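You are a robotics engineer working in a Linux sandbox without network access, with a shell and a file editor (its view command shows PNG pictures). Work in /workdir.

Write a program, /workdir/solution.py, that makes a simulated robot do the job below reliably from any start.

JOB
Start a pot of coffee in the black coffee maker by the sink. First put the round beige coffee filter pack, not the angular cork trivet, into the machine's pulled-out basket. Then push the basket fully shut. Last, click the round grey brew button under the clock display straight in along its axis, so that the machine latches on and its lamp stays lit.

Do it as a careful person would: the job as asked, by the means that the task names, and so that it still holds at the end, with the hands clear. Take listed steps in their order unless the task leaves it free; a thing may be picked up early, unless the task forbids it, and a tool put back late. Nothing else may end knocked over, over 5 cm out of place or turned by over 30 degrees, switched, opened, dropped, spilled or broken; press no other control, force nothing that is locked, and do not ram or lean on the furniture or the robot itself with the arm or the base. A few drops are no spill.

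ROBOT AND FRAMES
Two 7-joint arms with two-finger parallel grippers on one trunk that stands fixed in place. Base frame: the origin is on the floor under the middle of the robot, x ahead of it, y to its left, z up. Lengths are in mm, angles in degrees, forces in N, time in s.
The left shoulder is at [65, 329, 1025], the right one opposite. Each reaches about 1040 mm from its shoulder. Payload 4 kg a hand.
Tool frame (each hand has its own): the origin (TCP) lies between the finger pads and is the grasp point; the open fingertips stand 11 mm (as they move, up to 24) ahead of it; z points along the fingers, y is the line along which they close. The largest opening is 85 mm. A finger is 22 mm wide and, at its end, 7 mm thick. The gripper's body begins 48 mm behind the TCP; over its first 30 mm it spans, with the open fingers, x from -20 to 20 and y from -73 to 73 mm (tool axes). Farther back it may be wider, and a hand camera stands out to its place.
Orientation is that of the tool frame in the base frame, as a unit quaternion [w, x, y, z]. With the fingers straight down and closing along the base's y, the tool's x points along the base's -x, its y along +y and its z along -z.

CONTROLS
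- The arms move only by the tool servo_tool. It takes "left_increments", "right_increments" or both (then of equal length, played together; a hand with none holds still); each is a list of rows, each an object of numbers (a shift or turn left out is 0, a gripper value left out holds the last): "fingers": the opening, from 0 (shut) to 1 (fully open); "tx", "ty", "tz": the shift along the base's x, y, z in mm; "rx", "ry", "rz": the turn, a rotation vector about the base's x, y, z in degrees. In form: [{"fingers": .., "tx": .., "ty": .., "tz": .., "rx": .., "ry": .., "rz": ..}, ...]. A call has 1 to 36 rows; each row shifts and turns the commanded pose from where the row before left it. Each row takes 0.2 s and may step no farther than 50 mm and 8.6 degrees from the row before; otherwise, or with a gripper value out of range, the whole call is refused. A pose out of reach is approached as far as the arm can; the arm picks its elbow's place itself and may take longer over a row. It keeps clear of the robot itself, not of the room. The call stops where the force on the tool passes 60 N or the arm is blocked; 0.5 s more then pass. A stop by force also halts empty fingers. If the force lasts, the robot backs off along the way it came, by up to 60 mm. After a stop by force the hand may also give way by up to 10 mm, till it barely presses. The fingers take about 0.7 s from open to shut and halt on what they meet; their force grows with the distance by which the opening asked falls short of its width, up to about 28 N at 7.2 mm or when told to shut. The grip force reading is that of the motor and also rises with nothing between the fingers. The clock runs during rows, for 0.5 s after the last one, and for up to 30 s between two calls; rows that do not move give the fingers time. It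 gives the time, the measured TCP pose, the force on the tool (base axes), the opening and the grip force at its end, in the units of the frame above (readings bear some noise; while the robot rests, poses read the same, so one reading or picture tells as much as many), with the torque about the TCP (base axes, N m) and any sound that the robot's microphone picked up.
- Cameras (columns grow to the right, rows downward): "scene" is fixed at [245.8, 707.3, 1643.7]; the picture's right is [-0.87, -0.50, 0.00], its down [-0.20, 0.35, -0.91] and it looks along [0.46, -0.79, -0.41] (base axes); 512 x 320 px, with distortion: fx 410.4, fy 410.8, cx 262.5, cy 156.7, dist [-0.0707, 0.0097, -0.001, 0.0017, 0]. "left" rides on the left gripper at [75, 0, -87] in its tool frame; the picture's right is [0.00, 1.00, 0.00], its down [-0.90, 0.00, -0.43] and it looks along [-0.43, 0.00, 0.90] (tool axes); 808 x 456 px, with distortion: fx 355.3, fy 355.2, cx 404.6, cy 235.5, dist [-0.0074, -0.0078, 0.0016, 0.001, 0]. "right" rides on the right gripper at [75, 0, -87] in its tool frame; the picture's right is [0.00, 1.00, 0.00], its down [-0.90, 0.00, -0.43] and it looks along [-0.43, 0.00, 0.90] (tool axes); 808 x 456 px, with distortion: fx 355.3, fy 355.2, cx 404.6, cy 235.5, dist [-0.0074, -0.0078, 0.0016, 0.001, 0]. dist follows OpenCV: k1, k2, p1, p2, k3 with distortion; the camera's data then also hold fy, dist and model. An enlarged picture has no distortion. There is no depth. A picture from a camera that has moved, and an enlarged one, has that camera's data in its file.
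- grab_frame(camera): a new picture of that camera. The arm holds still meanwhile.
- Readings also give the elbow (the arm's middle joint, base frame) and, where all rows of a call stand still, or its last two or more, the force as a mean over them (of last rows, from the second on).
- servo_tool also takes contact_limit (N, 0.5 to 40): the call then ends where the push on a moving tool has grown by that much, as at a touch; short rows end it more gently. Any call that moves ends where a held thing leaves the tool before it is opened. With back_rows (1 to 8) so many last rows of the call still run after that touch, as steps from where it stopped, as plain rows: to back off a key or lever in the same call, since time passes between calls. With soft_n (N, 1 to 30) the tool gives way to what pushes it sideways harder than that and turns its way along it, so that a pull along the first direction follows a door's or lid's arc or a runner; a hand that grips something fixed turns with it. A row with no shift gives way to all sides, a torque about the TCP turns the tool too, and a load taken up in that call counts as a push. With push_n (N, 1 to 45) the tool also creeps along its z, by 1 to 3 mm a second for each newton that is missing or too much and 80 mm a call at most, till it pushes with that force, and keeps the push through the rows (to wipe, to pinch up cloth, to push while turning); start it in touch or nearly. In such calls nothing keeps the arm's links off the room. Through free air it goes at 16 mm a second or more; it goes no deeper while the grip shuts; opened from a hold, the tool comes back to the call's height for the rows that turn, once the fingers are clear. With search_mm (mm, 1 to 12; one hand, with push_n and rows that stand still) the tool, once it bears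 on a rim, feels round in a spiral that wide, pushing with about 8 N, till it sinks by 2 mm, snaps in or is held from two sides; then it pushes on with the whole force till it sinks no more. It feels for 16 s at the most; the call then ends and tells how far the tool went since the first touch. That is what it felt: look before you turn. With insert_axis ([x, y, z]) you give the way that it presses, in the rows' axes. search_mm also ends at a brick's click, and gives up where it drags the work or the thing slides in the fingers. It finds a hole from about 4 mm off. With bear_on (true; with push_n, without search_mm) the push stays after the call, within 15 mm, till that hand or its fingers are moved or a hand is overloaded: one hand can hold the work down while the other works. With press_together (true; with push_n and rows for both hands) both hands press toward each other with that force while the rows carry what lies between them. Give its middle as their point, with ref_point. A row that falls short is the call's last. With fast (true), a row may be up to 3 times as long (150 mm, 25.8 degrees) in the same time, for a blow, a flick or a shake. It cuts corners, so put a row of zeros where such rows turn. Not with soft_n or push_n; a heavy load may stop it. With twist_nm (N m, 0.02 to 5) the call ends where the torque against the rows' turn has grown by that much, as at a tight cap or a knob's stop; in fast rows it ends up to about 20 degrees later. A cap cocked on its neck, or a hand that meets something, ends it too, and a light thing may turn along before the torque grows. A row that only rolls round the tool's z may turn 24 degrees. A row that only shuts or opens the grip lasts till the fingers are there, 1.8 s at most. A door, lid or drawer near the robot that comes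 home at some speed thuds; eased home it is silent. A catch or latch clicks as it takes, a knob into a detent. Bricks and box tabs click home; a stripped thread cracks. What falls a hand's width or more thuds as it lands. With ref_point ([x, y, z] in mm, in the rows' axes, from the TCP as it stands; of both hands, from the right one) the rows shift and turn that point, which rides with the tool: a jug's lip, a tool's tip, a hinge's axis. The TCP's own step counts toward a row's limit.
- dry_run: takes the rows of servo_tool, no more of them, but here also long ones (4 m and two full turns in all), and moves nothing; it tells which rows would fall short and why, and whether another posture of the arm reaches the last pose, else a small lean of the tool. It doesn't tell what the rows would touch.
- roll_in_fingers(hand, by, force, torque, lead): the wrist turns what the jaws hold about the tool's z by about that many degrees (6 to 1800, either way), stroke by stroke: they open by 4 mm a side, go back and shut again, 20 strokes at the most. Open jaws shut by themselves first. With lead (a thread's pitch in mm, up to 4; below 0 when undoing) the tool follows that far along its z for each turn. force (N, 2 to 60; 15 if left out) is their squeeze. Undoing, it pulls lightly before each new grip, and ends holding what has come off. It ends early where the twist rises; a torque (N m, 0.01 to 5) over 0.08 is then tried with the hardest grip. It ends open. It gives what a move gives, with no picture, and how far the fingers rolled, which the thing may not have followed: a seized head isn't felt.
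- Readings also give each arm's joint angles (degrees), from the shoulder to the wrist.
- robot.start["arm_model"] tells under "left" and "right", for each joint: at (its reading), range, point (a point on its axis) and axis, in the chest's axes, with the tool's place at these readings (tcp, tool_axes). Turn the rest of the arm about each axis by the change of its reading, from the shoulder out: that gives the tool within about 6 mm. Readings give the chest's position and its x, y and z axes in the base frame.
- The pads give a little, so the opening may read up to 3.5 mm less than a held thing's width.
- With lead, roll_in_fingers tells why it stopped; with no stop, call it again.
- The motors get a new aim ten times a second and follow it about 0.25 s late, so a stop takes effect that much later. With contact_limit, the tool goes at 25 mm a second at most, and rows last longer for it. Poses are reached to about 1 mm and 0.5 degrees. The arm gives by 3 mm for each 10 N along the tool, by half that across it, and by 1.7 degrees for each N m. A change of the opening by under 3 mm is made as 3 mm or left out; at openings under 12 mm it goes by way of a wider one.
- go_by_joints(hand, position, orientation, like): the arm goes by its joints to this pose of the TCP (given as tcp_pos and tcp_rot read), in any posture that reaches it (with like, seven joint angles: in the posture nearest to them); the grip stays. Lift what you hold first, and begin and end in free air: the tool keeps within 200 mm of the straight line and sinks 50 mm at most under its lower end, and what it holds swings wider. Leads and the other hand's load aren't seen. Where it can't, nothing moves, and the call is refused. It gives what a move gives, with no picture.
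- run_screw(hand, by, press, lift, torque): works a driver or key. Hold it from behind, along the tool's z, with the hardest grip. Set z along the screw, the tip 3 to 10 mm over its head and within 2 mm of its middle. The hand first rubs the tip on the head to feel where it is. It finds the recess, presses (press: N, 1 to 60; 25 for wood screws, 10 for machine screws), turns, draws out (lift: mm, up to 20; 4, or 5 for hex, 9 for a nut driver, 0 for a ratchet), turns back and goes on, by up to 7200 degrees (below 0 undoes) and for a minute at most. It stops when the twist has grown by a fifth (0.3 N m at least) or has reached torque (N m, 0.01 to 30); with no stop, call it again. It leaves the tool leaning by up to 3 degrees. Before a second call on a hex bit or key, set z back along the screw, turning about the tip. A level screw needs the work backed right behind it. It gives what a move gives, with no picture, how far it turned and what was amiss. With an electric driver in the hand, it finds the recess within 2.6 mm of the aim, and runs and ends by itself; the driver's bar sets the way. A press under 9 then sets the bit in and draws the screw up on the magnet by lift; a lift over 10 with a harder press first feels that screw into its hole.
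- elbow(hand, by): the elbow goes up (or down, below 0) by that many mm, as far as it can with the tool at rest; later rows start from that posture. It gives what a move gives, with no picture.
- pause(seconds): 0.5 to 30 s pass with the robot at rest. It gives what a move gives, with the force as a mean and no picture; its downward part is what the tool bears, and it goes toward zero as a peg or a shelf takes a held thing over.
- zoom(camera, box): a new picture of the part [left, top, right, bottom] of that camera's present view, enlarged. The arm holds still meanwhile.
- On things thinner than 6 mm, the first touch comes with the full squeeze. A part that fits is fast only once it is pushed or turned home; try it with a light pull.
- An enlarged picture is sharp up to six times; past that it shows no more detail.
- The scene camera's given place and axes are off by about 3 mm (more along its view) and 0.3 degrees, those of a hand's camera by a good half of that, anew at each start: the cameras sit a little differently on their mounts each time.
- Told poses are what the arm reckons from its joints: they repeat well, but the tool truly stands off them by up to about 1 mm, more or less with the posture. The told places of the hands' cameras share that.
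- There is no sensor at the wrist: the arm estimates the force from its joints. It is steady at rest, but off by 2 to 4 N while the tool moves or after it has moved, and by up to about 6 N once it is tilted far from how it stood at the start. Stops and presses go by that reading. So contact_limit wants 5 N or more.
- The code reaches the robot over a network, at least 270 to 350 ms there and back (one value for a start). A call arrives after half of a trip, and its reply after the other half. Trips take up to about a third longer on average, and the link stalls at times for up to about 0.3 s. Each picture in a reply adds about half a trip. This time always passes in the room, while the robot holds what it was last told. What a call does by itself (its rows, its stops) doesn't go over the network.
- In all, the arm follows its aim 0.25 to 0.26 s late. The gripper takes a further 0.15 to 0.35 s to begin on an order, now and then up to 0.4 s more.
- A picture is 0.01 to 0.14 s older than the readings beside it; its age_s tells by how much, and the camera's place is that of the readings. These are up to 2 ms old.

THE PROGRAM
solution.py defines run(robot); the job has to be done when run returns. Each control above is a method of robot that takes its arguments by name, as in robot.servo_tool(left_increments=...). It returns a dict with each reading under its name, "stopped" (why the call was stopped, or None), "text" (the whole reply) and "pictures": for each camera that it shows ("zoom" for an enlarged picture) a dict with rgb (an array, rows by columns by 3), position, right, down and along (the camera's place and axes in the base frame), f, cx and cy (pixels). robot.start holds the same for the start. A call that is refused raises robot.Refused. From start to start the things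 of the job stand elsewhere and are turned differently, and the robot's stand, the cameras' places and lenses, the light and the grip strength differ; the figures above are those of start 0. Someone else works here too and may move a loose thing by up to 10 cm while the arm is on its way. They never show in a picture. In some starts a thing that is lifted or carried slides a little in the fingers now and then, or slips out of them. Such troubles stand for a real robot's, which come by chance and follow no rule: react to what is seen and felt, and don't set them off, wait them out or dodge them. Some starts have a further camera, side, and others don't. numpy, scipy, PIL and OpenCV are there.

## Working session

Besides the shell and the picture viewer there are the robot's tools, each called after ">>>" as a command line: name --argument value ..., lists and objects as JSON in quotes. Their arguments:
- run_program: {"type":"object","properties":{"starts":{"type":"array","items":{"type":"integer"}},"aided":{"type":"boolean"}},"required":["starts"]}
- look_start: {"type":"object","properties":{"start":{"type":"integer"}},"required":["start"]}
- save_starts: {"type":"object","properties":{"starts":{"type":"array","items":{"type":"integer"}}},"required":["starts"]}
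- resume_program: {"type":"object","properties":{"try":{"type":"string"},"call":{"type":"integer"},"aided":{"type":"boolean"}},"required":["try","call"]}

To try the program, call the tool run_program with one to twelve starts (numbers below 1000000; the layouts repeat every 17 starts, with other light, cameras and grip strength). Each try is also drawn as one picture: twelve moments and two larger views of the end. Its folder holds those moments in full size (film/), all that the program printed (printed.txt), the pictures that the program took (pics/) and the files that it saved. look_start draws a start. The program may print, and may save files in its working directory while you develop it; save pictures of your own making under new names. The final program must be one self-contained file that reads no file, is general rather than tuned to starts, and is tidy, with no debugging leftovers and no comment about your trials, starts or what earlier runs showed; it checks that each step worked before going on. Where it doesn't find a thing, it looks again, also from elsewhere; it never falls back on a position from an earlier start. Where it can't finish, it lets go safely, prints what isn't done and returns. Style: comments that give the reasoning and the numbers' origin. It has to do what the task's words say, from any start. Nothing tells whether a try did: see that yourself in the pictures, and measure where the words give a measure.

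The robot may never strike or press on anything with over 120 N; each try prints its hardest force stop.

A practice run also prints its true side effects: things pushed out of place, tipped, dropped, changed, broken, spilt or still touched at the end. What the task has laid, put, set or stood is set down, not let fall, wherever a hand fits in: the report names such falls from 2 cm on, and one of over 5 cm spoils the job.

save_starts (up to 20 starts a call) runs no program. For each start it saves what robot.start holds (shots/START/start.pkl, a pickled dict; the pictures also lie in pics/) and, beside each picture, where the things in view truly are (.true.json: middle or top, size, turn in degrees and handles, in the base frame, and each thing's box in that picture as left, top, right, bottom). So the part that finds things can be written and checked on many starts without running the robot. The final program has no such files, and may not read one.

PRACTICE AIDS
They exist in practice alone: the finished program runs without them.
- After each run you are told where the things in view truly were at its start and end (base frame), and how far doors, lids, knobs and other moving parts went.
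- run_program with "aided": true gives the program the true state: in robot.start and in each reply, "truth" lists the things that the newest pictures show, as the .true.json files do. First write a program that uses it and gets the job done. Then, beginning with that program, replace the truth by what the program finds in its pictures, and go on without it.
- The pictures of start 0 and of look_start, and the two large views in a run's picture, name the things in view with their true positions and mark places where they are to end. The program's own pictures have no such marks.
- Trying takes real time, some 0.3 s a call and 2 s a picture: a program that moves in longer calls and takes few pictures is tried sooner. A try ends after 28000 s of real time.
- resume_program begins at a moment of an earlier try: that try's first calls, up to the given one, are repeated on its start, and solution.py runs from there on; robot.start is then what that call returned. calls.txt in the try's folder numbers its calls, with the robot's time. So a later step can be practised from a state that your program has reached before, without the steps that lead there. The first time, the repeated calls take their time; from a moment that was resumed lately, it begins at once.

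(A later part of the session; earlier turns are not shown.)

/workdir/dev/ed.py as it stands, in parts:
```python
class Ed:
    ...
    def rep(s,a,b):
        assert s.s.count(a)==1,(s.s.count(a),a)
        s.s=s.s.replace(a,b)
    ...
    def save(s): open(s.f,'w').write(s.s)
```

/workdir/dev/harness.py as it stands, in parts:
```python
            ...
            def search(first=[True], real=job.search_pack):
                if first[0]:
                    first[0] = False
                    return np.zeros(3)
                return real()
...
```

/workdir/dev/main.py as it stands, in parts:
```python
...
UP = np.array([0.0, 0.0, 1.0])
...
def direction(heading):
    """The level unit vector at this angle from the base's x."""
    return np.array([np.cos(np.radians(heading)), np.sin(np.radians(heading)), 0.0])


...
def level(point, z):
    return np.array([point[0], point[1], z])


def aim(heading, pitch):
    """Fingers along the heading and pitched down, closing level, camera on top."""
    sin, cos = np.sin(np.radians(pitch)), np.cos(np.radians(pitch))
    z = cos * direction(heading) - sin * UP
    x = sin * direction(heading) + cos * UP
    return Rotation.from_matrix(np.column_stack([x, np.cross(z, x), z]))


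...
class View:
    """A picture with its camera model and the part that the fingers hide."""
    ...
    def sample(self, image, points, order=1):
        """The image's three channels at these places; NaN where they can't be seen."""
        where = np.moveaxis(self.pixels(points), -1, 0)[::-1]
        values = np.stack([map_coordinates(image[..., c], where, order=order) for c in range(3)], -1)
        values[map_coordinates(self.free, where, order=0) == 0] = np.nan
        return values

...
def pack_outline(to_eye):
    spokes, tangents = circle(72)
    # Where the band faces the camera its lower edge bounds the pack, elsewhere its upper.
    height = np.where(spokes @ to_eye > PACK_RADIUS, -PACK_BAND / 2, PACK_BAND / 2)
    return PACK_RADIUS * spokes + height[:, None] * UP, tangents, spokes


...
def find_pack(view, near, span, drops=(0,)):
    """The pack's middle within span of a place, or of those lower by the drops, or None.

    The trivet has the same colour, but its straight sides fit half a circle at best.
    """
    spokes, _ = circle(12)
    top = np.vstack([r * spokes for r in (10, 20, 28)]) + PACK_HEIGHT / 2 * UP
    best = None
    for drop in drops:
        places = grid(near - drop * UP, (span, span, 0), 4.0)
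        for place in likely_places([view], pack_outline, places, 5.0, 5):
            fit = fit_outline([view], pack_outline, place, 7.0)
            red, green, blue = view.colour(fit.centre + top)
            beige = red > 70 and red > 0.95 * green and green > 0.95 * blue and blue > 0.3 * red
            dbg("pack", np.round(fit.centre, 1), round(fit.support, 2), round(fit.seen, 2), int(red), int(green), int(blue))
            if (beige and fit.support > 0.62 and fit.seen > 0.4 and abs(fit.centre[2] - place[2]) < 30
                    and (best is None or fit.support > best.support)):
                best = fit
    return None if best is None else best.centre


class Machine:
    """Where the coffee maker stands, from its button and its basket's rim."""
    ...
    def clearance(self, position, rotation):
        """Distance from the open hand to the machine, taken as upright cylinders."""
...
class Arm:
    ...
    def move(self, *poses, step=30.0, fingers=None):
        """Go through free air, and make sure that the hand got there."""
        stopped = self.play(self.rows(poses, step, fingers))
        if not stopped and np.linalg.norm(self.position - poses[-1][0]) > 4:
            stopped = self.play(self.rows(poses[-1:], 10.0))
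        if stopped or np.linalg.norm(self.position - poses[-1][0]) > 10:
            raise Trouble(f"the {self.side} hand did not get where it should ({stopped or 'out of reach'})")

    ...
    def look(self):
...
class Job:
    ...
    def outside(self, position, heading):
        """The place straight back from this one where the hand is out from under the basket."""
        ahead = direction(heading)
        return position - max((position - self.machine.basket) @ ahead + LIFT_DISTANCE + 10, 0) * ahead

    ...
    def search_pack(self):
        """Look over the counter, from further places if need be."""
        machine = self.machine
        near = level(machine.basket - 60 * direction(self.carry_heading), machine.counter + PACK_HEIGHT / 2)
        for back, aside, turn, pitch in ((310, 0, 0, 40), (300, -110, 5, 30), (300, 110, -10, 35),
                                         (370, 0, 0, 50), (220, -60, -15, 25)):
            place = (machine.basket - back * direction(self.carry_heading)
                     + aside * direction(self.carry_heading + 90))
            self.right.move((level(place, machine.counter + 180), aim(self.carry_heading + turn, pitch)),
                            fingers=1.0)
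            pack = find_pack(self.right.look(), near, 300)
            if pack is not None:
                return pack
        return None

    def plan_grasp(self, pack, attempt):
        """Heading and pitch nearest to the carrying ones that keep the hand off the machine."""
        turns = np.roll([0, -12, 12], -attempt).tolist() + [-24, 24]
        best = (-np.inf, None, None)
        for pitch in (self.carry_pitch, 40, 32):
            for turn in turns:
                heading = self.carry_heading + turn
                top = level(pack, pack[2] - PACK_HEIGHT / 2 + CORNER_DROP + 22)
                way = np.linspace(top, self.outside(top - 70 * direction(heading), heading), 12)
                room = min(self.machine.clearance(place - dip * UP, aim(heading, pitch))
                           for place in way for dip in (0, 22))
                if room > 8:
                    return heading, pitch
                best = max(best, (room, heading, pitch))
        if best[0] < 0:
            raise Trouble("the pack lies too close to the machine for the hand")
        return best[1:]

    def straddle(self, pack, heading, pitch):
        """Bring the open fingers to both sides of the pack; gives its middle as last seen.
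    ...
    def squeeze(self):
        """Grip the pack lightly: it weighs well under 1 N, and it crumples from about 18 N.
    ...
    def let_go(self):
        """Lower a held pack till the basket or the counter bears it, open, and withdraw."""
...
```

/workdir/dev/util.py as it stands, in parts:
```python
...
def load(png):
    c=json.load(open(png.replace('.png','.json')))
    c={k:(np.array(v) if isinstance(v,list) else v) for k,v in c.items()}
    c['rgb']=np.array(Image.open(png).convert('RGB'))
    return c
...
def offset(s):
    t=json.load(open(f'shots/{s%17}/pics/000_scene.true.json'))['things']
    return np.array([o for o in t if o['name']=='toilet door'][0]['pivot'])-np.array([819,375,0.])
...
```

```bash
cd /workdir && cat dev/sum.py dev/short.py dev/ed.py dev/harness.py; python dev/short.py runs/013_start2 | cut -c1-200 | head -70
```

```text
import sys,re,glob
# one line per run: grips, slides, placing, push, press, lamp, sounds
for pat in sys.argv[1:]:
  for r in sorted(glob.glob(pat),key=lambda r:(r.split('_')[0],int(r.split('start')[1]))):
    out=[];last=None
    for l in open(r+'/dbg.txt'):
        l=l.strip()
        m=re.match(r'right [\d.]+ \[[^\]]*\] \[[^\]]*\] ([\d.]+) ([\d.]+)',l)
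        if m:
            w,f=map(float,m.groups())
            if 60<w<84.6 and f>0.8 and (last is None or abs(f-last[1])>1.5 or abs(w-last[0])>0.6): out.append(f'{w}/{f:.0f}N'); last=(w,f)
        h=re.search(r'heard: ([^\'"]*)',l)
        if h: out.append('<'+h.group(1)+'>')
        if 'left the tool' in l: out.append('LEFT@'+re.search(r'\[[^\]]*\]',l).group(0))
        if l.startswith(('slide','in basket','push','press','lamp')):
            out.append(re.sub(r'\s+',' ',re.sub(r'(-?\d+\.?\d*(e-?\d+)?)',lambda m:'%.0f'%float(m.group(1)),l)).replace('[ ','[').replace(' ]',']'))
        if l.startswith('panel'): out.append('open %.1f'%float(l.split()[-1]))
        if l.startswith('grasp'): out.append('| g%.0f/%s'%(float(l.split()[-2]),l.split()[-1]))
        if l.startswith('machine'): out.append('h%.1f'%float(l.split()[-2]))
    print(r[5:],' '.join(out))
import sys,re,os
def show(f, brief=False):
    print('==',f)
    for l in open(f+'/dbg.txt'):
        l=l.strip().replace('np.float64','').replace('Fit(centre=array','').replace('stopped in row','STOP').replace(' hand): the force on the tool changed by as much as was asked; the','touch')
        l=re.sub(r'(\d+\.\d)\d+',r'\1',l) if not l.startswith(('pack','machine','panel')) else re.sub(r'(\d+\.\d\d)\d+',r'\1',l)
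        l=re.sub(r'\s+',' ',l).replace(', ',',').replace(' []','')
        if l.startswith('pack'):
            if float(l.split(']')[1].split()[0])<0.45: continue
        if l.startswith(('left','right')):
            if brief=='-b': continue
            if brief!='-j':
                l=re.sub(r' \[[^\]]*,[^\]]*,[^\]]*,[^\]]*,[^\]]*,[^\]]*,[^\]]*\] \[[^\]]*\]','',l)
        print(l)
a=sys.argv[1:]
b=a.pop(0) if a[0].startswith('-') else False
for f in a: show(f,b)
class Ed:
    def __init__(s,f='solution.py'): s.f=f; s.s=open(f).read()
    def rep(s,a,b):
        assert s.s.count(a)==1,(s.s.count(a),a)
        s.s=s.s.replace(a,b)
    def between(s,a,b,new):
        i=s.s.index(a); j=s.s.index(b,i); s.s=s.s[:i]+new+s.s[j:]
    def save(s): open(s.f,'w').write(s.s)


# ======================= practice harness
STARTS = __STARTS__
SCEN = __SCEN__
_run = run
def run(robot):
    things = robot.start["truth"]
    things = things if isinstance(things, list) else things["things"]
    p = np.array([o for o in things if "pack" in o["name"]][0]["centre"])[:2]
    lay = int(np.linalg.norm(np.array(STARTS) - p, axis=1).argmin())
    kind, *arg = SCEN[lay]
    print("scenario", lay, kind, arg)
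    job = Job(robot); right = job.right
    job.measure_machine(); m = job.machine
    right.camera_up(job.carry_heading)
    right.camera_up = lambda h: None
    if kind == "bump":
        way = m.shutward; rotation = aim(m.heading + 78, 8)
        job.search_pack()
        home = m.axis - TAB_REACH * way - TAB_BELOW_RIM * UP - rotation.apply([0, 0, SHUT_TIP])
        clear = home - 175 * way
        around = level(m.basket - 175 * direction(m.heading + 60), home[2] + 10)
        right.move((around, aim(m.heading + 60, 18)), (clear, rotation), fingers=0.0)
        right.move((home - arg[0] * way, rotation), step=4.0)
        right.move((clear, rotation), (around, aim(m.heading + 60, 18)), (job.lift_spot(job.carry_height), aim(job.carry_heading, 45)), fingers=1.0)
        job.reopen_basket()
    else:
        for i in range(3):
            try:
                pack = job.search_pack()
                heading, pitch = job.plan_grasp(pack, 0)
                job.straddle(pack, heading, pitch); job.squeeze(); break
            except Trouble:
                job.let_go()
        raised = right.position + 25 * UP; rot = right.rotation
        right.move((raised, rot), step=6.0)
        right.move((job.outside(raised, heading), rot), (job.lift_spot(raised[2]), aim(job.carry_heading, pitch)), step=15.0)
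        if kind == "place":
            a, d = arg
            target = np.array([(a + d) / 2 ** .5, (a - d) / 2 ** .5, 930]) + level(m.button - [831, 66.5, 0], 0)
            heading, pitch = job.plan_grasp(target, 0)
            # put down at the lift spot, regrip at the right pitch so that the pack stays level
            if pitch < 44:
                job.let_go(); pack = job.search_pack()
                job.straddle(pack, job.carry_heading, pitch); job.squeeze()
                right.move((right.position + 20 * UP, right.rotation), step=6.0)
            t = level(target, raised[2] - 5); rot = aim(heading, pitch)
            right.move((job.outside(t - 60 * direction(heading), heading), rot), (t, rot), step=12.0)
            job.let_go()
        elif kind == "drop":
            rot = aim(job.carry_heading, job.carry_pitch)
            z = job.carry_height if len(arg) < 2 else m.counter + arg[1]
            right.move((job.lift_spot(z), rot), step=20.0)
            right.move((level(m.basket - arg[0] * direction(job.carry_heading), z), rot), step=15.0)
            right.grip(JAWS); robot.pause(seconds=1)
            g = robot.grab_frame(camera="right")
            print([(o["name"], o["centre"]) for o in g["truth"] if "filter" in o["name"] and "centre" in o])
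            def fetch(pack, attempt, first=[True], real=job.fetch_pack):
                if first[0]:
                    first[0] = False
                    raise Trouble("dropped")
                real(pack, attempt)
            job.fetch_pack = fetch
            def search(first=[True], real=job.search_pack):
                if first[0]:
                    first[0] = False
                    return np.zeros(3)
                return real()
            job.search_pack = search
    job.measure_machine = lambda: None
    globals()["Job"] = lambda robot: job
    _run(robot)
== runs/013_start2
left 4.5 [ 373.4 334.3 1130.5] [-0.8,1.2,-1.4] 85.2 0.1
left 8.2 [ 513.9 265.1 1200.4] [0.4,-1.3,-3.9] 85.2 0.1
left 14.2 [ 502.5 133.7 1200.1] [2.8,2.2,-5.6] 85.2 0.0
clock [ 835.8 62.5 1204.9] 0.6
left 16.8 [ 644.3 85. 1170.3] [1.6,-1.8,-5.6] 85.2 0.1
left 19.9 [ 685.2 185. 1169.6] [2.4,0.7,-5.6] 85.2 0.1
machine ([ 832.19,64.57,1169.12 ]),support=(0.81),seen=(1.0)) ([ 835.32,-104.62 ,1153.82]),support=(0.68),seen=(1.0)) -32.68 140.72
left 22.3 [ 595.9 215.9 1169. ] [1.6,2.5,-5.3] 85.2 0.0
right 27.9 [ 498.6 -335.6 1129.7] [0.4,-0.4,-1.3] 85.2 0.1
right 30.9 [ 527.2 -137.9 1100. ] [0.7,1.1,-0.9] 85.2 0.0
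pack [ 760. -171.1 930.8] 0.88 1.0 178 149 105
right 35.4 [ 690.6 -179.3 959.6] [-0.1,2.3,1.6] 85.2 0.0
pack [ 762.9 -172. 927.1] 1.0 1.0 159 132 91
pack [ 722.8 -299.1 930.1] 0.47 0.47 49 43 36
right 40.2 [ 730.4 -176.6 938.4] [-1.2,2.9,-0.1] 85.2 0.0
pack [ 762.9 -171.9 926.8] 0.93 1.0 138 111 73
pack [ 747.9 -272.5 931.7] 0.48 0.4 50 43 35
right 43.9 [ 763.6 -171.6 937.9] [-0.3,1.7,0.5] 85.2 0.2
pack [ 763.8 -169.5 926.7] 0.93 0.61 151 130 95
right 47.4 [ 763.5 -171.5 935.4] [-0.6,1.6,1.3] 85.2 0.1 STOP 10 (righttouch
right 48.9 [ 763.3 -171.4 937.1] [0.2,1.4,0.0] 85.2 0.0
right 50.1 [ 763.2 -171.5 938. ] [-0.5,1.5,0.4] 82.8 11.4
right 51.4 [ 763.5 -172. 944.7] [1.8,0.8,-1.1] 82.8 4.8 STOP 2 (right hand): the held thing left the tool; the commanded pose is now the
```

```bash
cd /workdir && python dev/sum.py 'runs/009*' 'runs/011*' 'runs/012*' 'runs/013*' 'runs/014*' | cut -c1-420; python dev/short.py runs/014_start2 | cut -c1-200 | head -30
```

```text
009_start3 h-32.7 | g6/48 79.1/12N slide [1 -2 -3] open 136.2 | g-6/48 81.5/19N slide [2 -3 -0] slide [2 -3 -2] in basket [-1 0 0] push -3 open 0.5 <click> press 4 lamp 239 232
009_start8 h-33.3 | g6/48 76.6/31N 76.9/25N slide [3 -0 -4] slide [3 -0 -4] in basket [9 -0 -12] push -3 open -0.9 <click> press 3 lamp 242 225
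009_start9 h-33.0 | g6/48 78.0/30N 78.0/24N slide [4 -1 -5] 77.6/21N slide [2 -1 -4] 76.4/18N in basket [7 -1 -7] push -1 open -0.1 <click> press 4 lamp 255 241
009_start11 h-33.4 | g6/48 78.4/30N 78.4/26N slide [2 -0 -3] slide [2 -1 -3] in basket [7 1 -5] push -3 open -0.7 <click> press 1 lamp 230 214
009_start12 h-32.8 | g6/45 79.2/24N slide [1 1 -1] slide [0 1 -1] in basket [-1 -0 1] push -2 open 0.1 <click> press 2 lamp 254 226
009_start13 h-32.9 | g6/48 open 139.2 | g-6/48 79.6/17N slide [1 2 -1] slide [1 1 -2] in basket [-0 -0 -7] push -1 open 0.6 <click> press 2 lamp 255 226
009_start14 h-32.3 | g7/48 78.3/21N slide [1 0 -1] slide [1 1 -1] in basket [-1 -0 1] push -1 open 0.7 <click> press 3 lamp 252 232
009_start15 h-33.7 | g17/48 79.2/26N 76.8/23N <crack> slide [2 3 -6] open 134.0 | g-7/45 75.6/18N slide [0 2 -1] slide [5 3 -11] in basket [5 -1 -6] push 2 open -0.5 <click> press 2 lamp 255 237
009_start16 h-32.3 | g7/48 78.8/29N slide [1 3 -2] slide [1 3 -1] in basket [-0 -0 2] push -3 open 0.5 <click> press 3 lamp 255 240
011_start2 h-32.7 | g6/48 82.3/8N slide [2 3 -1] slide [1 2 1] in basket [-0 1 -1] push -2 open -0.1 <click> press 1 lamp 244 209
011_start3 h-33.0 | g6/48 80.5/2N 79.9/6N 79.7/8N slide [1 -3 -1] slide [1 -3 -1] 79.1/7N in basket [-2 -1 1] push -3 open 0.0 press 2 lamp 221 215
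011_start8 h-33.3 | g6/48 81.8/2N 81.2/8N slide [2 -0 -1] slide [2 0 -1] in basket [-1 -1 -4] push -4 open -0.6 <click> press 2 lamp 254 237
011_start15 h-33.8 | g17/48 open 139.8 | g17/48 83.2/6N 82.8/9N LEFT@[ 906.7 -296.3  937.9] 82.4/13N slide [4 3 -2] slide [4 2 -1] 82.0/9N in basket [-2 -0 3] push 2 open -0.8 <click> press 2 lamp 242 223
== runs/014_start2Traceback (most recent call last):
  File "/workdir/dev/sum.py", line 6, in <module>
    for l in open(r+'/dbg.txt'):
             ~~~~^^^^^^^^^^^^^^
FileNotFoundError: [Errno 2] No such file or directory: 'runs/012_start3/dbg.txt'
Traceback (most recent call last):
  File "/workdir/dev/short.py", line 17, in <module>
    for f in a: show(f,b)
                ~~~~^^^^^
  File "/workdir/dev/short.py", line 4, in show
    for l in open(f+'/dbg.txt'):
             ~~~~^^^^^^^^^^^^^^
FileNotFoundError: [Errno 2] No such file or directory: 'runs/014_start2/dbg.txt'
```

```bash
cd /workdir && python dev/sum.py 'runs/013*' | cut -c1-520; ls runs/014_start2; cat runs/014_start2/printed.txt | head -40
```

```text
013_start0 h-33.6 83.7/5N 82.8/8N 83.7/4N 83.1/9N | g5/32 open 138.7 open 140.1 open 140.2 open 140.5 open 134.5 | g29/32 81.6/1N 81.3/4N 81.3/7N slide [-4 2 1] open 134.4 | g5/48 81.9/1N 81.3/5N 81.3/7N 80.7/10N slide [2 -0 -2] slide [2 -0 -1] in basket [-2 1 3] push 2 open -1.0 <click> press 2 lamp 238 222
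013_start1 h-32.9 81.4/6N LEFT@[ 782.8 -106.9  936.5] 80.6/4N 80.3/8N <thud> open 134.1 in basket None in basket None | g-6/48 82.1/1N 82.1/3N 81.7/5N 81.4/9N slide [2 0 -1] slide [1 1 -1] 80.6/8N in basket [-1 2 -0] push -2 open -0.2 <click> press 2 lamp 228 218
013_start2 h-32.7 82.8/11N 82.8/5N LEFT@[ 763.5 -172.   944.7]
013_start4 h-32.7 82.8/4N 82.4/8N open 137.0 in basket [-23 -1 1] push -0 open 0.8 <click> press 2 lamp 237 232
013_start6 h-33.1 83.5/4N 83.2/8N
013_start7 h-33.7 83.2/5N 82.7/10N | g5/48 83.2/6N 82.7/11N slide [1 0 -1] slide [1 1 -1] in basket [-1 -1 -4] push -1 open -0.7 <click> press 3 lamp 255 235
013_start8 h-33.1 81.8/2N 81.5/6N 81.2/13N open 134.1 in basket [-18 -10 -6] push -3 open -0.4 <click> press 3 lamp 255 238
013_start11 h-33.4 open 62.6 open 140.1 | g6/48 83.2/5N 82.4/10N slide [1 -0 -1] slide [1 0 -0] in basket [-1 -0 2] push -2 open -0.5 <click> press 1 lamp 233 216
013_start14 h-32.4 80.2/4N 79.0/8N | g7/48 80.2/2N 80.2/4N 79.4/8N slide [1 1 -1] slide [1 1 -1] in basket [-1 -0 1] push -0 open 0.5 <click> press 3 lamp 250 230
calls.txt
film
film.png
pics
printed.txt
solution.py
pause 52.0 [763.6, -171.8, 937.2] 82.1 14.6 [1.0, 1.2, 0.6]  [[765.0, -172.0, 930.0]]
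lift 54.3 [763.4, -171.0, 945.9] 82.3 4.7 [-0.4, 1.0, -0.5] stopped in row 2 (right hand): the held thing left the tool; the comma [[765.0, -171.0, 930.0]]
lift 56.8 [763.2, -171.8, 954.4] 81.6 0.1 [0.6, 2.5, -1.3]  [[766.0, -172.0, 930.0]]
lift 58.6 [763.5, -171.3, 961.7] 81.6 0.2 [-0.2, 1.1, -2.2]  [[766.0, -172.0, 930.0]]
pause 63.1 [763.3, -171.2, 961.7] 81.6 0.0 [0.4, 0.9, -2.2]  [[766.0, -172.0, 930.0]]
```

```bash
cd /workdir && cat dev/t5.py dev/mk.py; python dev/t5.py; python dev/short.py -b runs/013_start0 | cut -c1-160 | head -70
```

```text
import sys; sys.path.insert(0,'dev'); sys.path.insert(0,'.')
import numpy as np, solution as S, json
from util import offset
b=np.array([831,66.5,1169.]); j=S.Job.__new__(S.Job); j.machine=S.Machine(b,b+94*S.direction(-33)-140*S.direction(57))
starts=[]
for s in range(17):
    t=json.load(open(f'shots/{s}/pics/000_scene.true.json'))['things']
    starts.append((np.array([o for o in t if 'pack' in o['name']][0]['centre'])-offset(s))[:2])
starts=np.array(starts)
print('rows: depth; columns: along 280..760 step 15; 4/3/2 = pitch 48/40/32, lower-case = tight, # none, blank = out of 100 mm')
for d in range(880,490,-15):
    row=''
    for a in range(280,761,15):
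        p=np.array([(a+d)/2**.5,(a-d)/2**.5,930])
        dist=np.linalg.norm(starts-p[:2],axis=1).min()
        if dist>105: row+='  '; continue
        if np.linalg.norm((p-j.machine.axis)[:2])<125 : row+='M '; continue
        try:
            h,pt=j.plan_grasp(p,0); c={48:'4',45:'4',40:'3',32:'2'}[pt]
        except S.Trouble: c='#'
        row+=c+('*' if dist<9 else ' ')
    print(d,row)
import sys,json
starts=[]
for s in range(17):
    t=json.load(open(f'shots/{s}/pics/000_scene.true.json'))['things']
    starts.append([o for o in t if 'pack' in o['name']][0]['centre'][:2])
open('solution.py','w').write(open('dev/main.py').read()+open('dev/harness.py').read().replace('__STARTS__',repr(starts)).replace('__SCEN__',sys.argv[1]))
rows: depth; columns: along 280..760 step 15; 4/3/2 = pitch 48/40/32, lower-case = tight, # none, blank = out of 100 mm
880                                                                   
865                                                                   
850                                                                   
835                                                                   
820                   4 4 4 4                                         
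805             4 4 4 4 4 4 4 4 4                                     
790           4 4 4 4 4 4 4 4 4 4 4                                   
775         4 4 4 4 4 4 4 4 4 4 4 3 3                                 
760       4 4 4 4 4 4 4 4 4 3 3 3 3 2 2                               
745       4 4 4 4 4 4 4 4 3 3 3 3 2 2 2                               
730       4 4 4 4 4 4 4 4 3 3 3 3 2 2 2                               
715       4 4 4 4 4 4 4*4 3*3 3 2 2 2 2                               
700       4 4 4 4 4 4 4 4*3 3 2 2 2 2 2                               
685       4 4 4 4 4 4 4 4 3 3 2 2 2 2 2                               
670       4 4 4 4 4 4 4*4 3 3 2 2 2 2 M M                             
655       4 4 4 4 4 4 4*4 3 3 2 2 2 2 M M                             
640       4 4 4 4 4 4 4 4*4 3 2 2 2 2 M M M                           
625       4 4 4 4 4 4 4 4 4 3 3 2 2 2 M M M                           
610       4 4 4 4 4 4 4 4*4*4 3*3 2 2 M M M                           
595     4 4 4 4 4 4 4 4 4 4 4 4 3 3 3 M M M M                         
580   4 4 4 4 4 4 4 4 4 4 4 4 4 4 4 4 4 M M M                         
565   4 4 4 4 4 4 4 4 4*4*4 4 4 4 4 4 4 M M M                         
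550 4 4 4 4 4 4 4 4 4 4*4*4 4*4 4*4 4 4 4 M M                         
535 4 4 4 4 4 4 4 4*4 4 4 4 4 4*4 4 4 4 4 4 M                         
520 4 4 4 4 4 4 4 4 4 4 4 4 4 4 4 4 4 4 4 4 4                         
505   4 4 4 4 4 4 4 4 4 4 4 4 4 4 4 4 4 4 4 4                         
== runs/013_start0
clock [ 831.3 63.2 1204.5] 0.3
machine ([ 830.22,64.23,1169.03]),support=(0.93),seen=(1.0)) ([ 830.94,-104.49 ,1153.73]),support=(0.82),seen=(1.0)) -33.61 140.11
pack [ 686.1 -101.6 933.6] 0.97 1.0 183 149 106
pack [ 686.1 -101.6 933.6] 0.97 1.0 183 149 106
pack [ 686.1 -101.6 933.6] 0.97 1.0 183 149 106
pack [ 687.7 -102.3 931.9] 1.0 1.0 174 140 96
pack [ 687.3 -102.4 932.4] 0.97 1.0 165 128 83
pack [ 687.2 -102.5 933.3] 0.98 0.6 145 116 81
pack [ 695.9 -117. 933.8] 0.93 1.0 180 148 107
pack [ 696.8 -117.4 932.5] 0.96 1.0 177 143 99
pack [ 696.7 -117.4 932. ] 0.96 1.0 164 128 85
pack [ 696.3 -118. 932.7] 0.98 0.57 145 113 75
pack [ 696.2 -118. 932.6] 0.98 0.57 145 113 75
pack [ 802.2 -142. 935.2] 0.88 1.0 166 137 97
pack [ 802.2 -142. 935.2] 0.88 1.0 166 137 97
pack [ 802.2 -142. 935.2] 0.88 1.0 166 137 97
pack [ 802.2 -142. 935.1] 0.88 1.0 166 137 97
pack [ 802.2 -142. 935.2] 0.88 1.0 166 137 97
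grasp [ 802.2 -142.0 935.1] 5.3 32
pack [ 890.6 -143.1 933.1] 0.75 1.0 185 159 123
pack [ 890.7 -143.1 933. ] 0.75 1.0 185 159 123
panel ([ 830.17,64.16,1168.76]),support=(0.97),seen=(1.0)) ([ 831.66 ,-103.40,1153.68]),support=(0.60),seen=(1.0)) 138.72
pack [ 883.9 -142. 938. ] 0.76 1.0 179 153 117
pack [ 883.6 -142. 938.2] 0.75 1.0 179 153 117
panel ([ 830.39,64.48,1168.81]),support=(0.94),seen=(1.0)) ([ 831.10,-104.25,1153.44]),support=(0.67),seen=(1.0)) 140.13
pack [ 884.5 -142.4 937.5] 0.76 1.0 179 154 116
panel ([ 830.26,64.29 ,1168.78 ]),support=(1.0),seen=(1.0)) ([ 830.96,-104.46,1153.43]),support=(0.75),seen=(1.0)) 140.16
pack [ 884.6 -142.4 937.6] 0.76 1.0 201 172 132
panel ([ 830.17,64.15,1168.90]),support=(1.0),seen=(1.0)) ([ 830.65,-104.92,1153.39]),support=(0.76),seen=(1.0)) 140.54
pack [ 884. -142.4 937.6] 0.76 1.0 192 164 125
panel ([ 830.15,64.13,1168.87]),support=(0.94),seen=(1.0)) ([ 833.99,-99.90,1154.94]),support=(0.52),seen=(1.0)) 134.48
pack [ 884.2 -142. 937.7] 0.78 1.0 186 159 121
grasp [ 884.1 -141.9 937.6] 29.3 32
pack [ 892.2 -143.8 932. ] 0.97 1.0 179 152 116
pack [ 892.5 -143.5 931.1] 0.96 1.0 165 141 108
pack [ 892.4 -143.7 931.3] 1.0 0.54 126 103 72
pack [ 889.3 -141.5 956. ] 0.66 0.44 97 79 54
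pack [ 889.1 -141.6 956.3] 0.69 0.44 96 77 53
slide [-3.6 1.6 0.7]
panel ([ 830.23 ,64.24,1168.78]),support=(0.97),seen=(1.0)) ([ 834.13 ,-99.69,1154.75]),support=(0.52),seen=(1.0)) 134.36
pack [ 699. -111.3 933.5] 0.94 1.0 192 158 113
grasp [ 699.0 -111.3 933.5] 5.3 48
pack [ 700.2 -111.8 932. ] 1.0 1.0 164 131 91
pack [609.2 -46.3 903.7] 0.47 0.5 100 60 26
pack [ 700. -111.9 932.2] 0.96 1.0 145 112 74
pack [ 699.8 -111.8 932.3] 0.93 0.62 146 116 81
pack [ 701. -111.8 955.6] 1.0 0.51 133 104 71
pack [ 700.9 -111.8 955.6] 1.0 0.51 133 104 71
pack [ 700.9 -111.8 955.8] 1.0 0.53 133 104 71
slide [ 1.8 -0.0 -1.5]
pack [ 701.5 -111.9 1179.5] 0.84 0.51 169 133 93
pack [ 701.4 -112. 1179.6] 0.86 0.51 169 133 93
pack [ 701.5 -111.9 1179.6] 0.86 0.51 169 133 93
slide [ 2.0 -0.1 -0.5 ]
pack [ 832.4 -98.8 1135.1] 0.85 1.0 134 103 69
pack [ 832.4 -98.8 1135. ] 0.82 1.0 134 103 69
pack [ 832.3 -98.8 1135.1] 0.83 1.0 134 103 69
pack [ 832.3 -98.8 1135.1] 0.85 1.0 134 103 69
in basket [-1.7 0.9 2.5]
push 1.5
panel ([ 830.28,64.33,1168.78 ]),support=(1.0),seen=(1.0)) ([ 909.11 ,13.11 ,1152.91]),support=(0.80),seen=(1.0)) -0.97
press 2.1
lamp 238.2 221.8
```

```bash
cd /workdir && cat > /tmp/e.py <<'EOF'
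import sys; sys.path.insert(0,'dev')
from ed import Ed
e=Ed('dev/main.py')
e.rep('''            pack = find_pack(self.right.look(), near, 300)
            if pack is not None:
                return pack
''','''            view = self.right.look()
            pack = find_pack(view, near, 300)
            if pack is not None:
                # From afar its size tells the distance poorly; the counter's height tells it better.
                ray = pack - view.eye
                return view.eye + ray * (near[2] - view.eye[2]) / ray[2]
''')
e.save()
EOF
python /tmp/e.py && cp dev/main.py solution.py && cat > dev/t6.py <<'EOF'
import sys; sys.path.insert(0,'dev'); sys.path.insert(0,'.')
import numpy as np, solution as S, json
from util import offset
b=np.array([831,66.5,1169.]); j=S.Job.__new__(S.Job); j.machine=S.Machine(b,b+94*S.direction(-33)-140*S.direction(57))
starts=[]
for s in range(17):
    t=json.load(open(f'shots/{s}/pics/000_scene.true.json'))['things']
    starts.append((np.array([o for o in t if 'pack' in o['name']][0]['centre'])-offset(s))[:2])
starts=np.array(starts)
def room(pack,heading,pitch):
    top = S.level(pack, pack[2] - 10 + 15 + 22)
    way = np.linspace(top, j.outside(top - 70 * S.direction(heading), heading), 12)
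    return min(j.machine.clearance(place - dip * S.UP, S.aim(heading, pitch)) for place in way for dip in (0, 22))
for pitches,turns in (((48,40,32),(0,-12,12,-24,24)),((48,40,32,26),(0,-12,12,-24,24))):
  print(pitches,turns)
  for d in range(790,560,-15):
    row=''
    for a in range(430,621,15):
        p=np.array([(a+d)/2**.5,(a-d)/2**.5,930])
        dist=np.linalg.norm(starts-p[:2],axis=1).min()
        if dist>105: row+='    '; continue
        if np.linalg.norm((p-j.machine.axis)[:2])<125 : row+='  M '; continue
        row+='%3d '%max(room(p,j.carry_heading+t,pt) for t in turns for pt in pitches)
    print(d,row)
EOF
python dev/t6.py
```

```text
(48, 40, 32) (0, -12, 12, -24, 24)
790  65  55  46  39  34  32                             
775  59  48  39  31  27  24  23                         
760  54  43  34  26  22  21  17   7                     
745  45  40  31  24  21  19  12   2                     
730  38  34  30  24  18  12   8   0                     
715  34  31  30  21  13   8   7   0                     
700  32  30  28  17  10   7   7   0                     
685  32  30  25  15   8   7   7   3                     
670  36  32  24  14   8   7   7   M   M                 
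655  43  36  26  15   8   7   7   M   M                 
640  49  40  29  18  11   8   7   M   M   M             
625  54  45  34  24  17  12   8   M   M   M             
610  59  50  42  33  26  21  15   M   M   M             
595  66  57  50  44  37  31  25   M   M   M   M         
580  74  65  58  53  47  41  36  29   M   M   M         
565  83  75  68  63  57  51  47  41   M   M   M         
(48, 40, 32, 26) (0, -12, 12, -24, 24)
790  78  68  58  51  45  41                             
775  69  62  53  45  39  35  34                         
760  60  54  49  41  35  32  29  21                     
745  52  46  43  39  34  26  20  16                     
730  46  41  38  36  27  19  14  12                     
715  42  37  35  32  22  15  12  12                     
700  41  36  35  28  19  13  12   9                     
685  41  37  35  26  17  12  12   7                     
670  46  41  36  26  17  12  12   M   M                 
655  54  47  39  27  18  13  12   M   M                 
640  61  53  42  31  22  16  12   M   M   M             
625  67  57  47  37  29  22  15   M   M   M             
610  72  63  55  47  38  31  22   M   M   M             
595  79  70  62  56  48  40  31   M   M   M   M         
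580  87  78  71  64  57  49  42  35   M   M   M         
565  96  88  81  72  66  58  54  42   M   M   M         
```

```bash
cd /workdir && cat > /tmp/v.py <<'EOF'
import sys; sys.path.insert(0,'dev'); sys.path.insert(0,'.')
import numpy as np, solution as S
for pitch in (48,40,32,26):
  out=[]
  for width in (85,81):
   for off in ((0,0,-7),(-4,0,-7),(4,0,-7),(0,0,-15)):
    R=S.aim(0,pitch); P=np.array([700,0,940.])
    pic=dict(rgb=np.zeros((456,808,3),np.uint8),position=P+R.apply([75,0,-87]),right=R.apply([0,1,0]),down=R.apply([-0.9,0,-0.43]),along=R.apply([-0.43,0,0.9]),f=355.3,cx=404.6,cy=235.5)
    ahead = 24 - 13 * (width / 85) ** 2
    boxes = (((-13, 13), (-1, 14), (ahead + 1, ahead - 40)), ((-18, 18), (0, 45), (ahead - 36, -60)))
    fingers = [P + R.apply([[x, side * (width / 2 + y), z] for x in xs for y in ys for z in zs]) for xs, ys, zs in boxes for side in (-1, 1)]
    v=S.View(pic,fingers)
    c=P+np.array(off)
    pts,t,o=S.pack_outline(v.eye-c)
    offs=np.arange(-3,3.01,.25)
    prof=v.sample(v.tone,c+pts[:,None]+o[:,None]*offs[:,None])
    out.append(round((~np.isnan(prof).any(axis=(1,2))).mean(),2))
  print(pitch,out)
EOF
python /tmp/v.py
```

```text
48 [np.float64(0.54), np.float64(0.51), np.float64(0.62), np.float64(0.65), np.float64(0.51), np.float64(0.46), np.float64(0.57), np.float64(0.6)]
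40 [np.float64(0.54), np.float64(0.51), np.float64(0.6), np.float64(0.62), np.float64(0.49), np.float64(0.46), np.float64(0.54), np.float64(0.54)]
32 [np.float64(0.54), np.float64(0.46), np.float64(0.54), np.float64(0.57), np.float64(0.49), np.float64(0.4), np.float64(0.51), np.float64(0.51)]
26 [np.float64(0.54), np.float64(0.46), np.float64(0.54), np.float64(0.54), np.float64(0.49), np.float64(0.4), np.float64(0.5), np.float64(0.49)]
```

```bash
cd /workdir && cat > /tmp/e.py <<'EOF'
import sys; sys.path.insert(0,'dev')
from ed import Ed
e=Ed('dev/main.py')
e.rep('''    best = None
    for drop in drops:
''','''    # Fingers hide up to two thirds of it, too much to tell it from the trivet in a wide search.
    least_seen = 0.4 if span > 40 else 0.33
    best = None
    for drop in drops:
''')
e.rep('''            if (beige and fit.support > 0.62 and fit.seen > 0.4 and abs(fit.centre[2] - place[2]) < 30
''','''            if (beige and fit.support > 0.62 and fit.seen > least_seen and abs(fit.centre[2] - place[2]) < 30
''')
e.rep("for pitch in (self.carry_pitch, 40, 32):","for pitch in (self.carry_pitch, 40, 32, 26):")
e.save()
h=Ed('dev/harness.py')
h.rep('''                job.straddle(pack, heading, pitch); job.squeeze(); break
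            except Trouble:
                job.let_go()
        raised = right.position + 25 * UP; rot = right.rotation
        right.move((raised, rot), step=6.0)
''','''                job.straddle(pack, heading, pitch); job.squeeze()
                raised = right.position + 25 * UP; rot = right.rotation
                right.move((raised, rot), step=6.0)
                break
            except Trouble:
                job.let_go()
''')
h.rep("for i in range(3):","for i in range(5):")
h.save()
EOF
python /tmp/e.py && python dev/mk.py "{0:('place',530,730),1:('drop',85),2:('place',520,670),3:('drop',75),4:('drop',95),6:('place',490,745)}"
```

```text
(no output)
```

>>> run_program --starts '[0,1,2,3,4,6]' --aided true

```text
start 0: the program ran to its end; ended at 266 s after 121 calls; force stops 0; side effects: none; picture: runs/015_start0/film.png
truly, at the start (base frame, mm): coffee filter pack middle [687.0, -102.0, 931.0], turned 130.0 degrees; inside of the coffee filter basket top [834.0, -102.0, 1124.0], turned -123.0 degrees; coffee filter basket middle [829.0, -109.0, 1131.0], slid to 140.0 (shut 0.0, open 140.0); brew button middle [832.0, 66.0, 1169.0], slid to -0.0 (shut 0.0, open 3.0); tap spout middle [708.0, -589.0, 1002.0], turned to 0.0 degrees (shut 0.0, open 80.0); toilet door middle [573.0, 651.0, 896.0], turned to 0.0 degrees (shut 0.0, open 100.0)
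truly, at the end (base frame, mm): coffee filter pack middle [906.0, 13.0, 1133.0], turned 138.0 degrees; coffee filter basket middle [906.0, 9.0, 1131.0], slid to 0.0 (shut 0.0, open 140.0); brew button middle [832.0, 66.0, 1169.0], slid to -0.0 (shut 0.0, open 3.0); cork trivet middle [966.0, -232.0, 926.0], turned -110.0 degrees; coffee maker lid middle [907.0, 15.0, 1243.0], turned to 0.0 degrees (shut 0.0, open 130.0); coffee maker middle [938.0, -3.0, 1078.0], turned -123.0 degrees; coffee carafe middle [902.0, 42.0, 1029.0], turned -73.0 degrees; tap spout middle [708.0, -589.0, 1002.0], turned to 0.0 degrees (shut 0.0, open 80.0); hot tap middle [797.0, -631.0, 969.0], turned to 0.0 degrees (shut 0.0, open 120.0)
truly, parts that move: coffee filter basket slides from 0 (shut) to 140 (open) mm: 140 at the start, -0 to 140 on the way, 0 at the end; brew button slides from 0 (shut) to 3 (open) mm: -0 at the start, -0 to 2.5 on the way, -0 at the end; tap spout turns from 0 (shut) to 80 (open) degrees: 0 at the start, 0 to 0 on the way, 0 at the end; toilet door turns from 0 (shut) to 100 (open) degrees: 0 at the start, 0 to 0 on the way, 0 at the end; coffee maker lid turns from 0 (shut) to 130 (open) degrees: 0 at the start, 0 to 0 on the way, 0 at the end; top sink drawer slides from 0 (shut) to 352 (open) mm: 0 at the start, 0 to 0 on the way, 0 at the end; hot tap turns from 0 (shut) to 120 (open) degrees: 0 at the start, 0 to 0 on the way, 0 at the end
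scenario 0 place [530, 730]
Trying again: the hand is too flat for the basket and has to take the pack anew.
The pack is in the basket, the basket is shut and the lamp is lit.

start 1: the program ran to its end; ended at 200 s after 99 calls; force stops 0; side effects: none; picture: runs/015_start1/film.png
truly, at the start (base frame, mm): coffee filter pack middle [712.0, -41.0, 931.0], turned -140.0 degrees; coffee filter basket middle [829.0, -109.0, 1131.0], slid to 140.0 (shut 0.0, open 140.0); brew button middle [832.0, 66.0, 1169.0], slid to -0.0 (shut 0.0, open 3.0); tap spout middle [708.0, -589.0, 1002.0], turned to 0.0 degrees (shut 0.0, open 80.0); toilet door middle [573.0, 651.0, 896.0], turned to 0.0 degrees (shut 0.0, open 100.0); hot tap middle [797.0, -631.0, 969.0], turned to 0.0 degrees (shut 0.0, open 120.0)
truly, at the end (base frame, mm): coffee filter pack middle [917.0, 18.0, 1133.0], turned -1.0 degrees; coffee filter basket middle [906.0, 9.0, 1131.0], slid to 0.0 (shut 0.0, open 140.0); brew button middle [832.0, 66.0, 1169.0], slid to -0.0 (shut 0.0, open 3.0); cork trivet middle [966.0, -232.0, 926.0], turned -110.0 degrees; coffee maker lid middle [907.0, 15.0, 1243.0], turned to 0.0 degrees (shut 0.0, open 130.0); coffee maker middle [938.0, -3.0, 1078.0], turned -123.0 degrees; coffee carafe middle [902.0, 42.0, 1029.0], turned -73.0 degrees; tap spout middle [708.0, -589.0, 1002.0], turned to 0.0 degrees (shut 0.0, open 80.0); hot tap middle [797.0, -631.0, 969.0], turned to 0.0 degrees (shut 0.0, open 120.0)
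truly, parts that move: coffee filter basket slides from 0 (shut) to 140 (open) mm: 140 at the start, -0 to 140 on the way, 0 at the end; brew button slides from 0 (shut) to 3 (open) mm: -0 at the start, -0 to 2.5 on the way, -0 at the end; tap spout turns from 0 (shut) to 80 (open) degrees: 0 at the start, 0 to 0 on the way, 0 at the end; toilet door turns from 0 (shut) to 100 (open) degrees: 0 at the start, 0 to 0 on the way, 0 at the end; hot tap turns from 0 (shut) to 120 (open) degrees: 0 at the start, 0 to 0 on the way, 0 at the end; coffee maker lid turns from 0 (shut) to 130 (open) degrees: 0 at the start, 0 to 0 on the way, 0 at the end; top sink drawer slides from 0 (shut) to 352 (open) mm: 0 at the start, 0 to 0 on the way, 0 at the end
scenario 1 drop [85]
[('coffee filter pack', [714.0, -123.0, 930.0]), ('coffee filter basket', [829.0, -109.0, 1131.0])]
Trying again: dropped.
The pack is in the basket, the basket is shut and the lamp is lit.

start 2: the program crashed; ended at 92 s after 43 calls; force stops 0; side effects: coffee filter pack1 is still touched; picture: runs/015_start2/film.png
truly, at the start (base frame, mm): coffee filter pack middle [763.0, -175.0, 930.0], turned 136.0 degrees; inside of the coffee filter basket top [834.0, -102.0, 1124.0], turned -123.0 degrees; coffee filter basket middle [829.0, -109.0, 1131.0], slid to 140.0 (shut 0.0, open 140.0); brew button middle [832.0, 66.0, 1169.0], slid to -0.0 (shut 0.0, open 3.0); tap spout middle [708.0, -589.0, 1002.0], turned to 0.0 degrees (shut 0.0, open 80.0); toilet door middle [573.0, 651.0, 896.0], turned to 0.0 degrees (shut 0.0, open 100.0); hot tap middle [797.0, -631.0, 969.0], turned to 0.0 degrees (shut 0.0, open 120.0)
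truly, at the end (base frame, mm): coffee filter pack middle [705.0, -116.0, 930.0], turned 141.0 degrees; inside of the coffee filter basket top [834.0, -102.0, 1124.0], turned -123.0 degrees; coffee filter basket middle [829.0, -109.0, 1131.0], slid to 140.0 (shut 0.0, open 140.0); brew button middle [832.0, 66.0, 1169.0], slid to -0.0 (shut 0.0, open 3.0); coffee carafe middle [902.0, 42.0, 1029.0], turned -73.0 degrees; cork trivet middle [966.0, -232.0, 926.0], turned -110.0 degrees; top sink drawer middle [891.0, -54.0, 716.0], slid to 0.0 (shut 0.0, open 352.0); coffee maker middle [938.0, -3.0, 1078.0], turned -123.0 degrees; coffee maker lid middle [907.0, 15.0, 1243.0], turned to 0.0 degrees (shut 0.0, open 130.0)
truly, parts that move: coffee filter basket slides from 0 (shut) to 140 (open) mm: 140 at the start, 140 to 140 on the way, 140 at the end; brew button slides from 0 (shut) to 3 (open) mm: -0 at the start, -0 to -0 on the way, -0 at the end; tap spout turns from 0 (shut) to 80 (open) degrees: 0 at the start, 0 to 0 on the way, 0 at the end; toilet door turns from 0 (shut) to 100 (open) degrees: 0 at the start, 0 to 0 on the way, 0 at the end; hot tap turns from 0 (shut) to 120 (open) degrees: 0 at the start, 0 to 0 on the way, 0 at the end; coffee maker lid turns from 0 (shut) to 130 (open) degrees: 0 at the start, 0 to 0 on the way, 0 at the end; top sink drawer slides from 0 (shut) to 352 (open) mm: 0 at the start, 0 to 0 on the way, 0 at the end
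scenario 2 place [520, 670]
Traceback (most recent call last):
  File "solution.py", line 864, in run
    right.move((right.position + 20 * UP, right.rotation), step=6.0)
    ~~~~~~~~~~^^^^^^^^^^^^^^^^^^^^^^^^^^^^^^^^^^^^^^^^^^^^^^^^^^^^^^
  File "solution.py", line 377, in move
    raise Trouble(f"the {self.side} hand did not get where it should ({stopped or 'out of reach'})")
<run_path>.Trouble: the right hand did not get where it should (stopped in row 1 (right hand): the held thing left the tool; the commanded pose is now the measured one)

start 3: the program crashed; ended at 72 s after 33 calls; force stops 0; side effects: coffee filter pack was let fall 4 cm into its place; picture: runs/015_start3/film.png
truly, at the start (base frame, mm): coffee filter pack middle [647.0, -176.0, 933.0], turned -133.0 degrees; coffee filter basket middle [829.0, -179.0, 1131.0], slid to 140.0 (shut 0.0, open 140.0); toilet door middle [573.0, 580.0, 896.0], turned to 0.0 degrees (shut 0.0, open 100.0); tap spout middle [708.0, -660.0, 1002.0], turned to 0.0 degrees (shut 0.0, open 80.0)
truly, at the end (base frame, mm): coffee filter pack middle [701.0, -188.0, 931.0], turned -137.0 degrees; coffee filter basket middle [829.0, -179.0, 1131.0], slid to 140.0 (shut 0.0, open 140.0); brew button middle [832.0, -5.0, 1169.0], slid to -0.0 (shut 0.0, open 3.0); coffee carafe middle [902.0, -29.0, 1029.0], turned -73.0 degrees; coffee maker middle [938.0, -74.0, 1078.0], turned -123.0 degrees; cork trivet middle [966.0, -302.0, 926.0], turned -110.0 degrees; coffee maker lid middle [907.0, -56.0, 1243.0], turned to 0.0 degrees (shut 0.0, open 130.0); top sink drawer middle [891.0, -124.0, 716.0], slid to 0.0 (shut 0.0, open 352.0)
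truly, parts that move: coffee filter basket slides from 0 (shut) to 140 (open) mm: 140 at the start, 140 to 140 on the way, 140 at the end; toilet door turns from 0 (shut) to 100 (open) degrees: 0 at the start, 0 to 0 on the way, 0 at the end; tap spout turns from 0 (shut) to 80 (open) degrees: 0 at the start, 0 to 0 on the way, 0 at the end; brew button slides from 0 (shut) to 3 (open) mm: -0 at the start, -0 to -0 on the way, -0 at the end; coffee maker lid turns from 0 (shut) to 130 (open) degrees: 0 at the start, 0 to 0 on the way, 0 at the end; top sink drawer slides from 0 (shut) to 352 (open) mm: 0 at the start, 0 to 0 on the way, 0 at the end
scenario 3 drop [75]
Traceback (most recent call last):
  File "solution.py", line 871, in run
    right.move((job.lift_spot(z), rot), step=20.0)
    ~~~~~~~~~~^^^^^^^^^^^^^^^^^^^^^^^^^^^^^^^^^^^^
  File "solution.py", line 377, in move
    raise Trouble(f"the {self.side} hand did not get where it should ({stopped or 'out of reach'})")
<run_path>.Trouble: the right hand did not get where it should (stopped in row 5 (right hand): the held thing left the tool; the commanded pose is now the measured one)

start 4: the program ran to its end; ended at 173 s after 84 calls; force stops 0; side effects: none; picture: runs/015_start4/film.png
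truly, at the start (base frame, mm): coffee filter pack middle [694.0, -95.0, 930.0], turned 125.0 degrees; inside of the coffee filter basket top [834.0, -102.0, 1124.0], turned -123.0 degrees; coffee filter basket middle [829.0, -109.0, 1131.0], slid to 140.0 (shut 0.0, open 140.0); brew button middle [832.0, 66.0, 1169.0], slid to -0.0 (shut 0.0, open 3.0); tap spout middle [708.0, -589.0, 1002.0], turned to 0.0 degrees (shut 0.0, open 80.0); toilet door middle [573.0, 651.0, 896.0], turned to 0.0 degrees (shut 0.0, open 100.0); hot tap middle [797.0, -631.0, 969.0], turned to 0.0 degrees (shut 0.0, open 120.0)
truly, at the end (base frame, mm): coffee filter pack middle [913.0, 15.0, 1133.0], turned 84.0 degrees; coffee filter basket middle [906.0, 9.0, 1131.0], slid to 0.0 (shut 0.0, open 140.0); brew button middle [832.0, 66.0, 1169.0], slid to -0.0 (shut 0.0, open 3.0); cork trivet middle [966.0, -232.0, 926.0], turned -110.0 degrees; coffee maker lid middle [907.0, 15.0, 1243.0], turned to 0.0 degrees (shut 0.0, open 130.0); coffee maker middle [938.0, -3.0, 1078.0], turned -123.0 degrees; coffee carafe middle [902.0, 42.0, 1029.0], turned -73.0 degrees; tap spout middle [708.0, -589.0, 1002.0], turned to 0.0 degrees (shut 0.0, open 80.0); hot tap middle [797.0, -631.0, 969.0], turned to 0.0 degrees (shut 0.0, open 120.0)
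truly, parts that move: coffee filter basket slides from 0 (shut) to 140 (open) mm: 140 at the start, -0 to 140 on the way, 0 at the end; brew button slides from 0 (shut) to 3 (open) mm: -0 at the start, -0 to 2 on the way, -0 at the end; tap spout turns from 0 (shut) to 80 (open) degrees: 0 at the start, 0 to 0 on the way, 0 at the end; toilet door turns from 0 (shut) to 100 (open) degrees: 0 at the start, 0 to 0 on the way, 0 at the end; hot tap turns from 0 (shut) to 120 (open) degrees: 0 at the start, 0 to 0 on the way, 0 at the end; coffee maker lid turns from 0 (shut) to 130 (open) degrees: 0 at the start, 0 to 0 on the way, 0 at the end; top sink drawer slides from 0 (shut) to 352 (open) mm: 0 at the start, 0 to 0 on the way, 0 at the end
scenario 4 drop [95]
[]
Trying again: dropped.
The pack is in the basket, the basket is shut and the lamp is lit.

start 6: the program ran to its end; ended at 213 s after 96 calls; force stops 0; side effects: none; picture: runs/015_start6/film.png
truly, at the start (base frame, mm): coffee filter pack middle [780.0, -145.0, 930.0], turned 24.0 degrees; inside of the coffee filter basket top [869.0, -138.0, 1124.0], turned -123.0 degrees; coffee filter basket middle [865.0, -144.0, 1131.0], slid to 140.0 (shut 0.0, open 140.0); brew button middle [868.0, 30.0, 1169.0], slid to -0.0 (shut 0.0, open 3.0); toilet door middle [608.0, 615.0, 896.0], turned to 0.0 degrees (shut 0.0, open 100.0)
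truly, at the end (base frame, mm): coffee filter pack middle [948.0, -20.0, 1133.0], turned 26.0 degrees; coffee filter basket middle [941.0, -27.0, 1131.0], slid to 0.0 (shut 0.0, open 140.0); brew button middle [868.0, 30.0, 1169.0], slid to -0.0 (shut 0.0, open 3.0); cork trivet middle [1002.0, -267.0, 926.0], turned -110.0 degrees; coffee maker lid middle [943.0, -21.0, 1243.0], turned to 0.0 degrees (shut 0.0, open 130.0); coffee maker middle [973.0, -38.0, 1078.0], turned -123.0 degrees; coffee carafe middle [937.0, 6.0, 1029.0], turned -73.0 degrees; tap spout middle [744.0, -624.0, 1002.0], turned to 0.0 degrees (shut 0.0, open 80.0); hot tap middle [832.0, -667.0, 969.0], turned to 0.0 degrees (shut 0.0, open 120.0)
truly, parts that move: coffee filter basket slides from 0 (shut) to 140 (open) mm: 140 at the start, -0 to 140 on the way, 0 at the end; brew button slides from 0 (shut) to 3 (open) mm: -0 at the start, -0 to 2.7 on the way, -0 at the end; toilet door turns from 0 (shut) to 100 (open) degrees: 0 at the start, 0 to 0 on the way, 0 at the end; coffee maker lid turns from 0 (shut) to 130 (open) degrees: 0 at the start, 0 to 0 on the way, 0 at the end; top sink drawer slides from 0 (shut) to 352 (open) mm: 0 at the start, 0 to 0 on the way, 0 at the end; tap spout turns from 0 (shut) to 80 (open) degrees: 0 at the start, 0 to 0 on the way, 0 at the end; hot tap turns from 0 (shut) to 120 (open) degrees: 0 at the start, 0 to 0 on the way, 0 at the end
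scenario 6 place [490, 745]
The pack is in the basket, the basket is shut and the lamp is lit.
```

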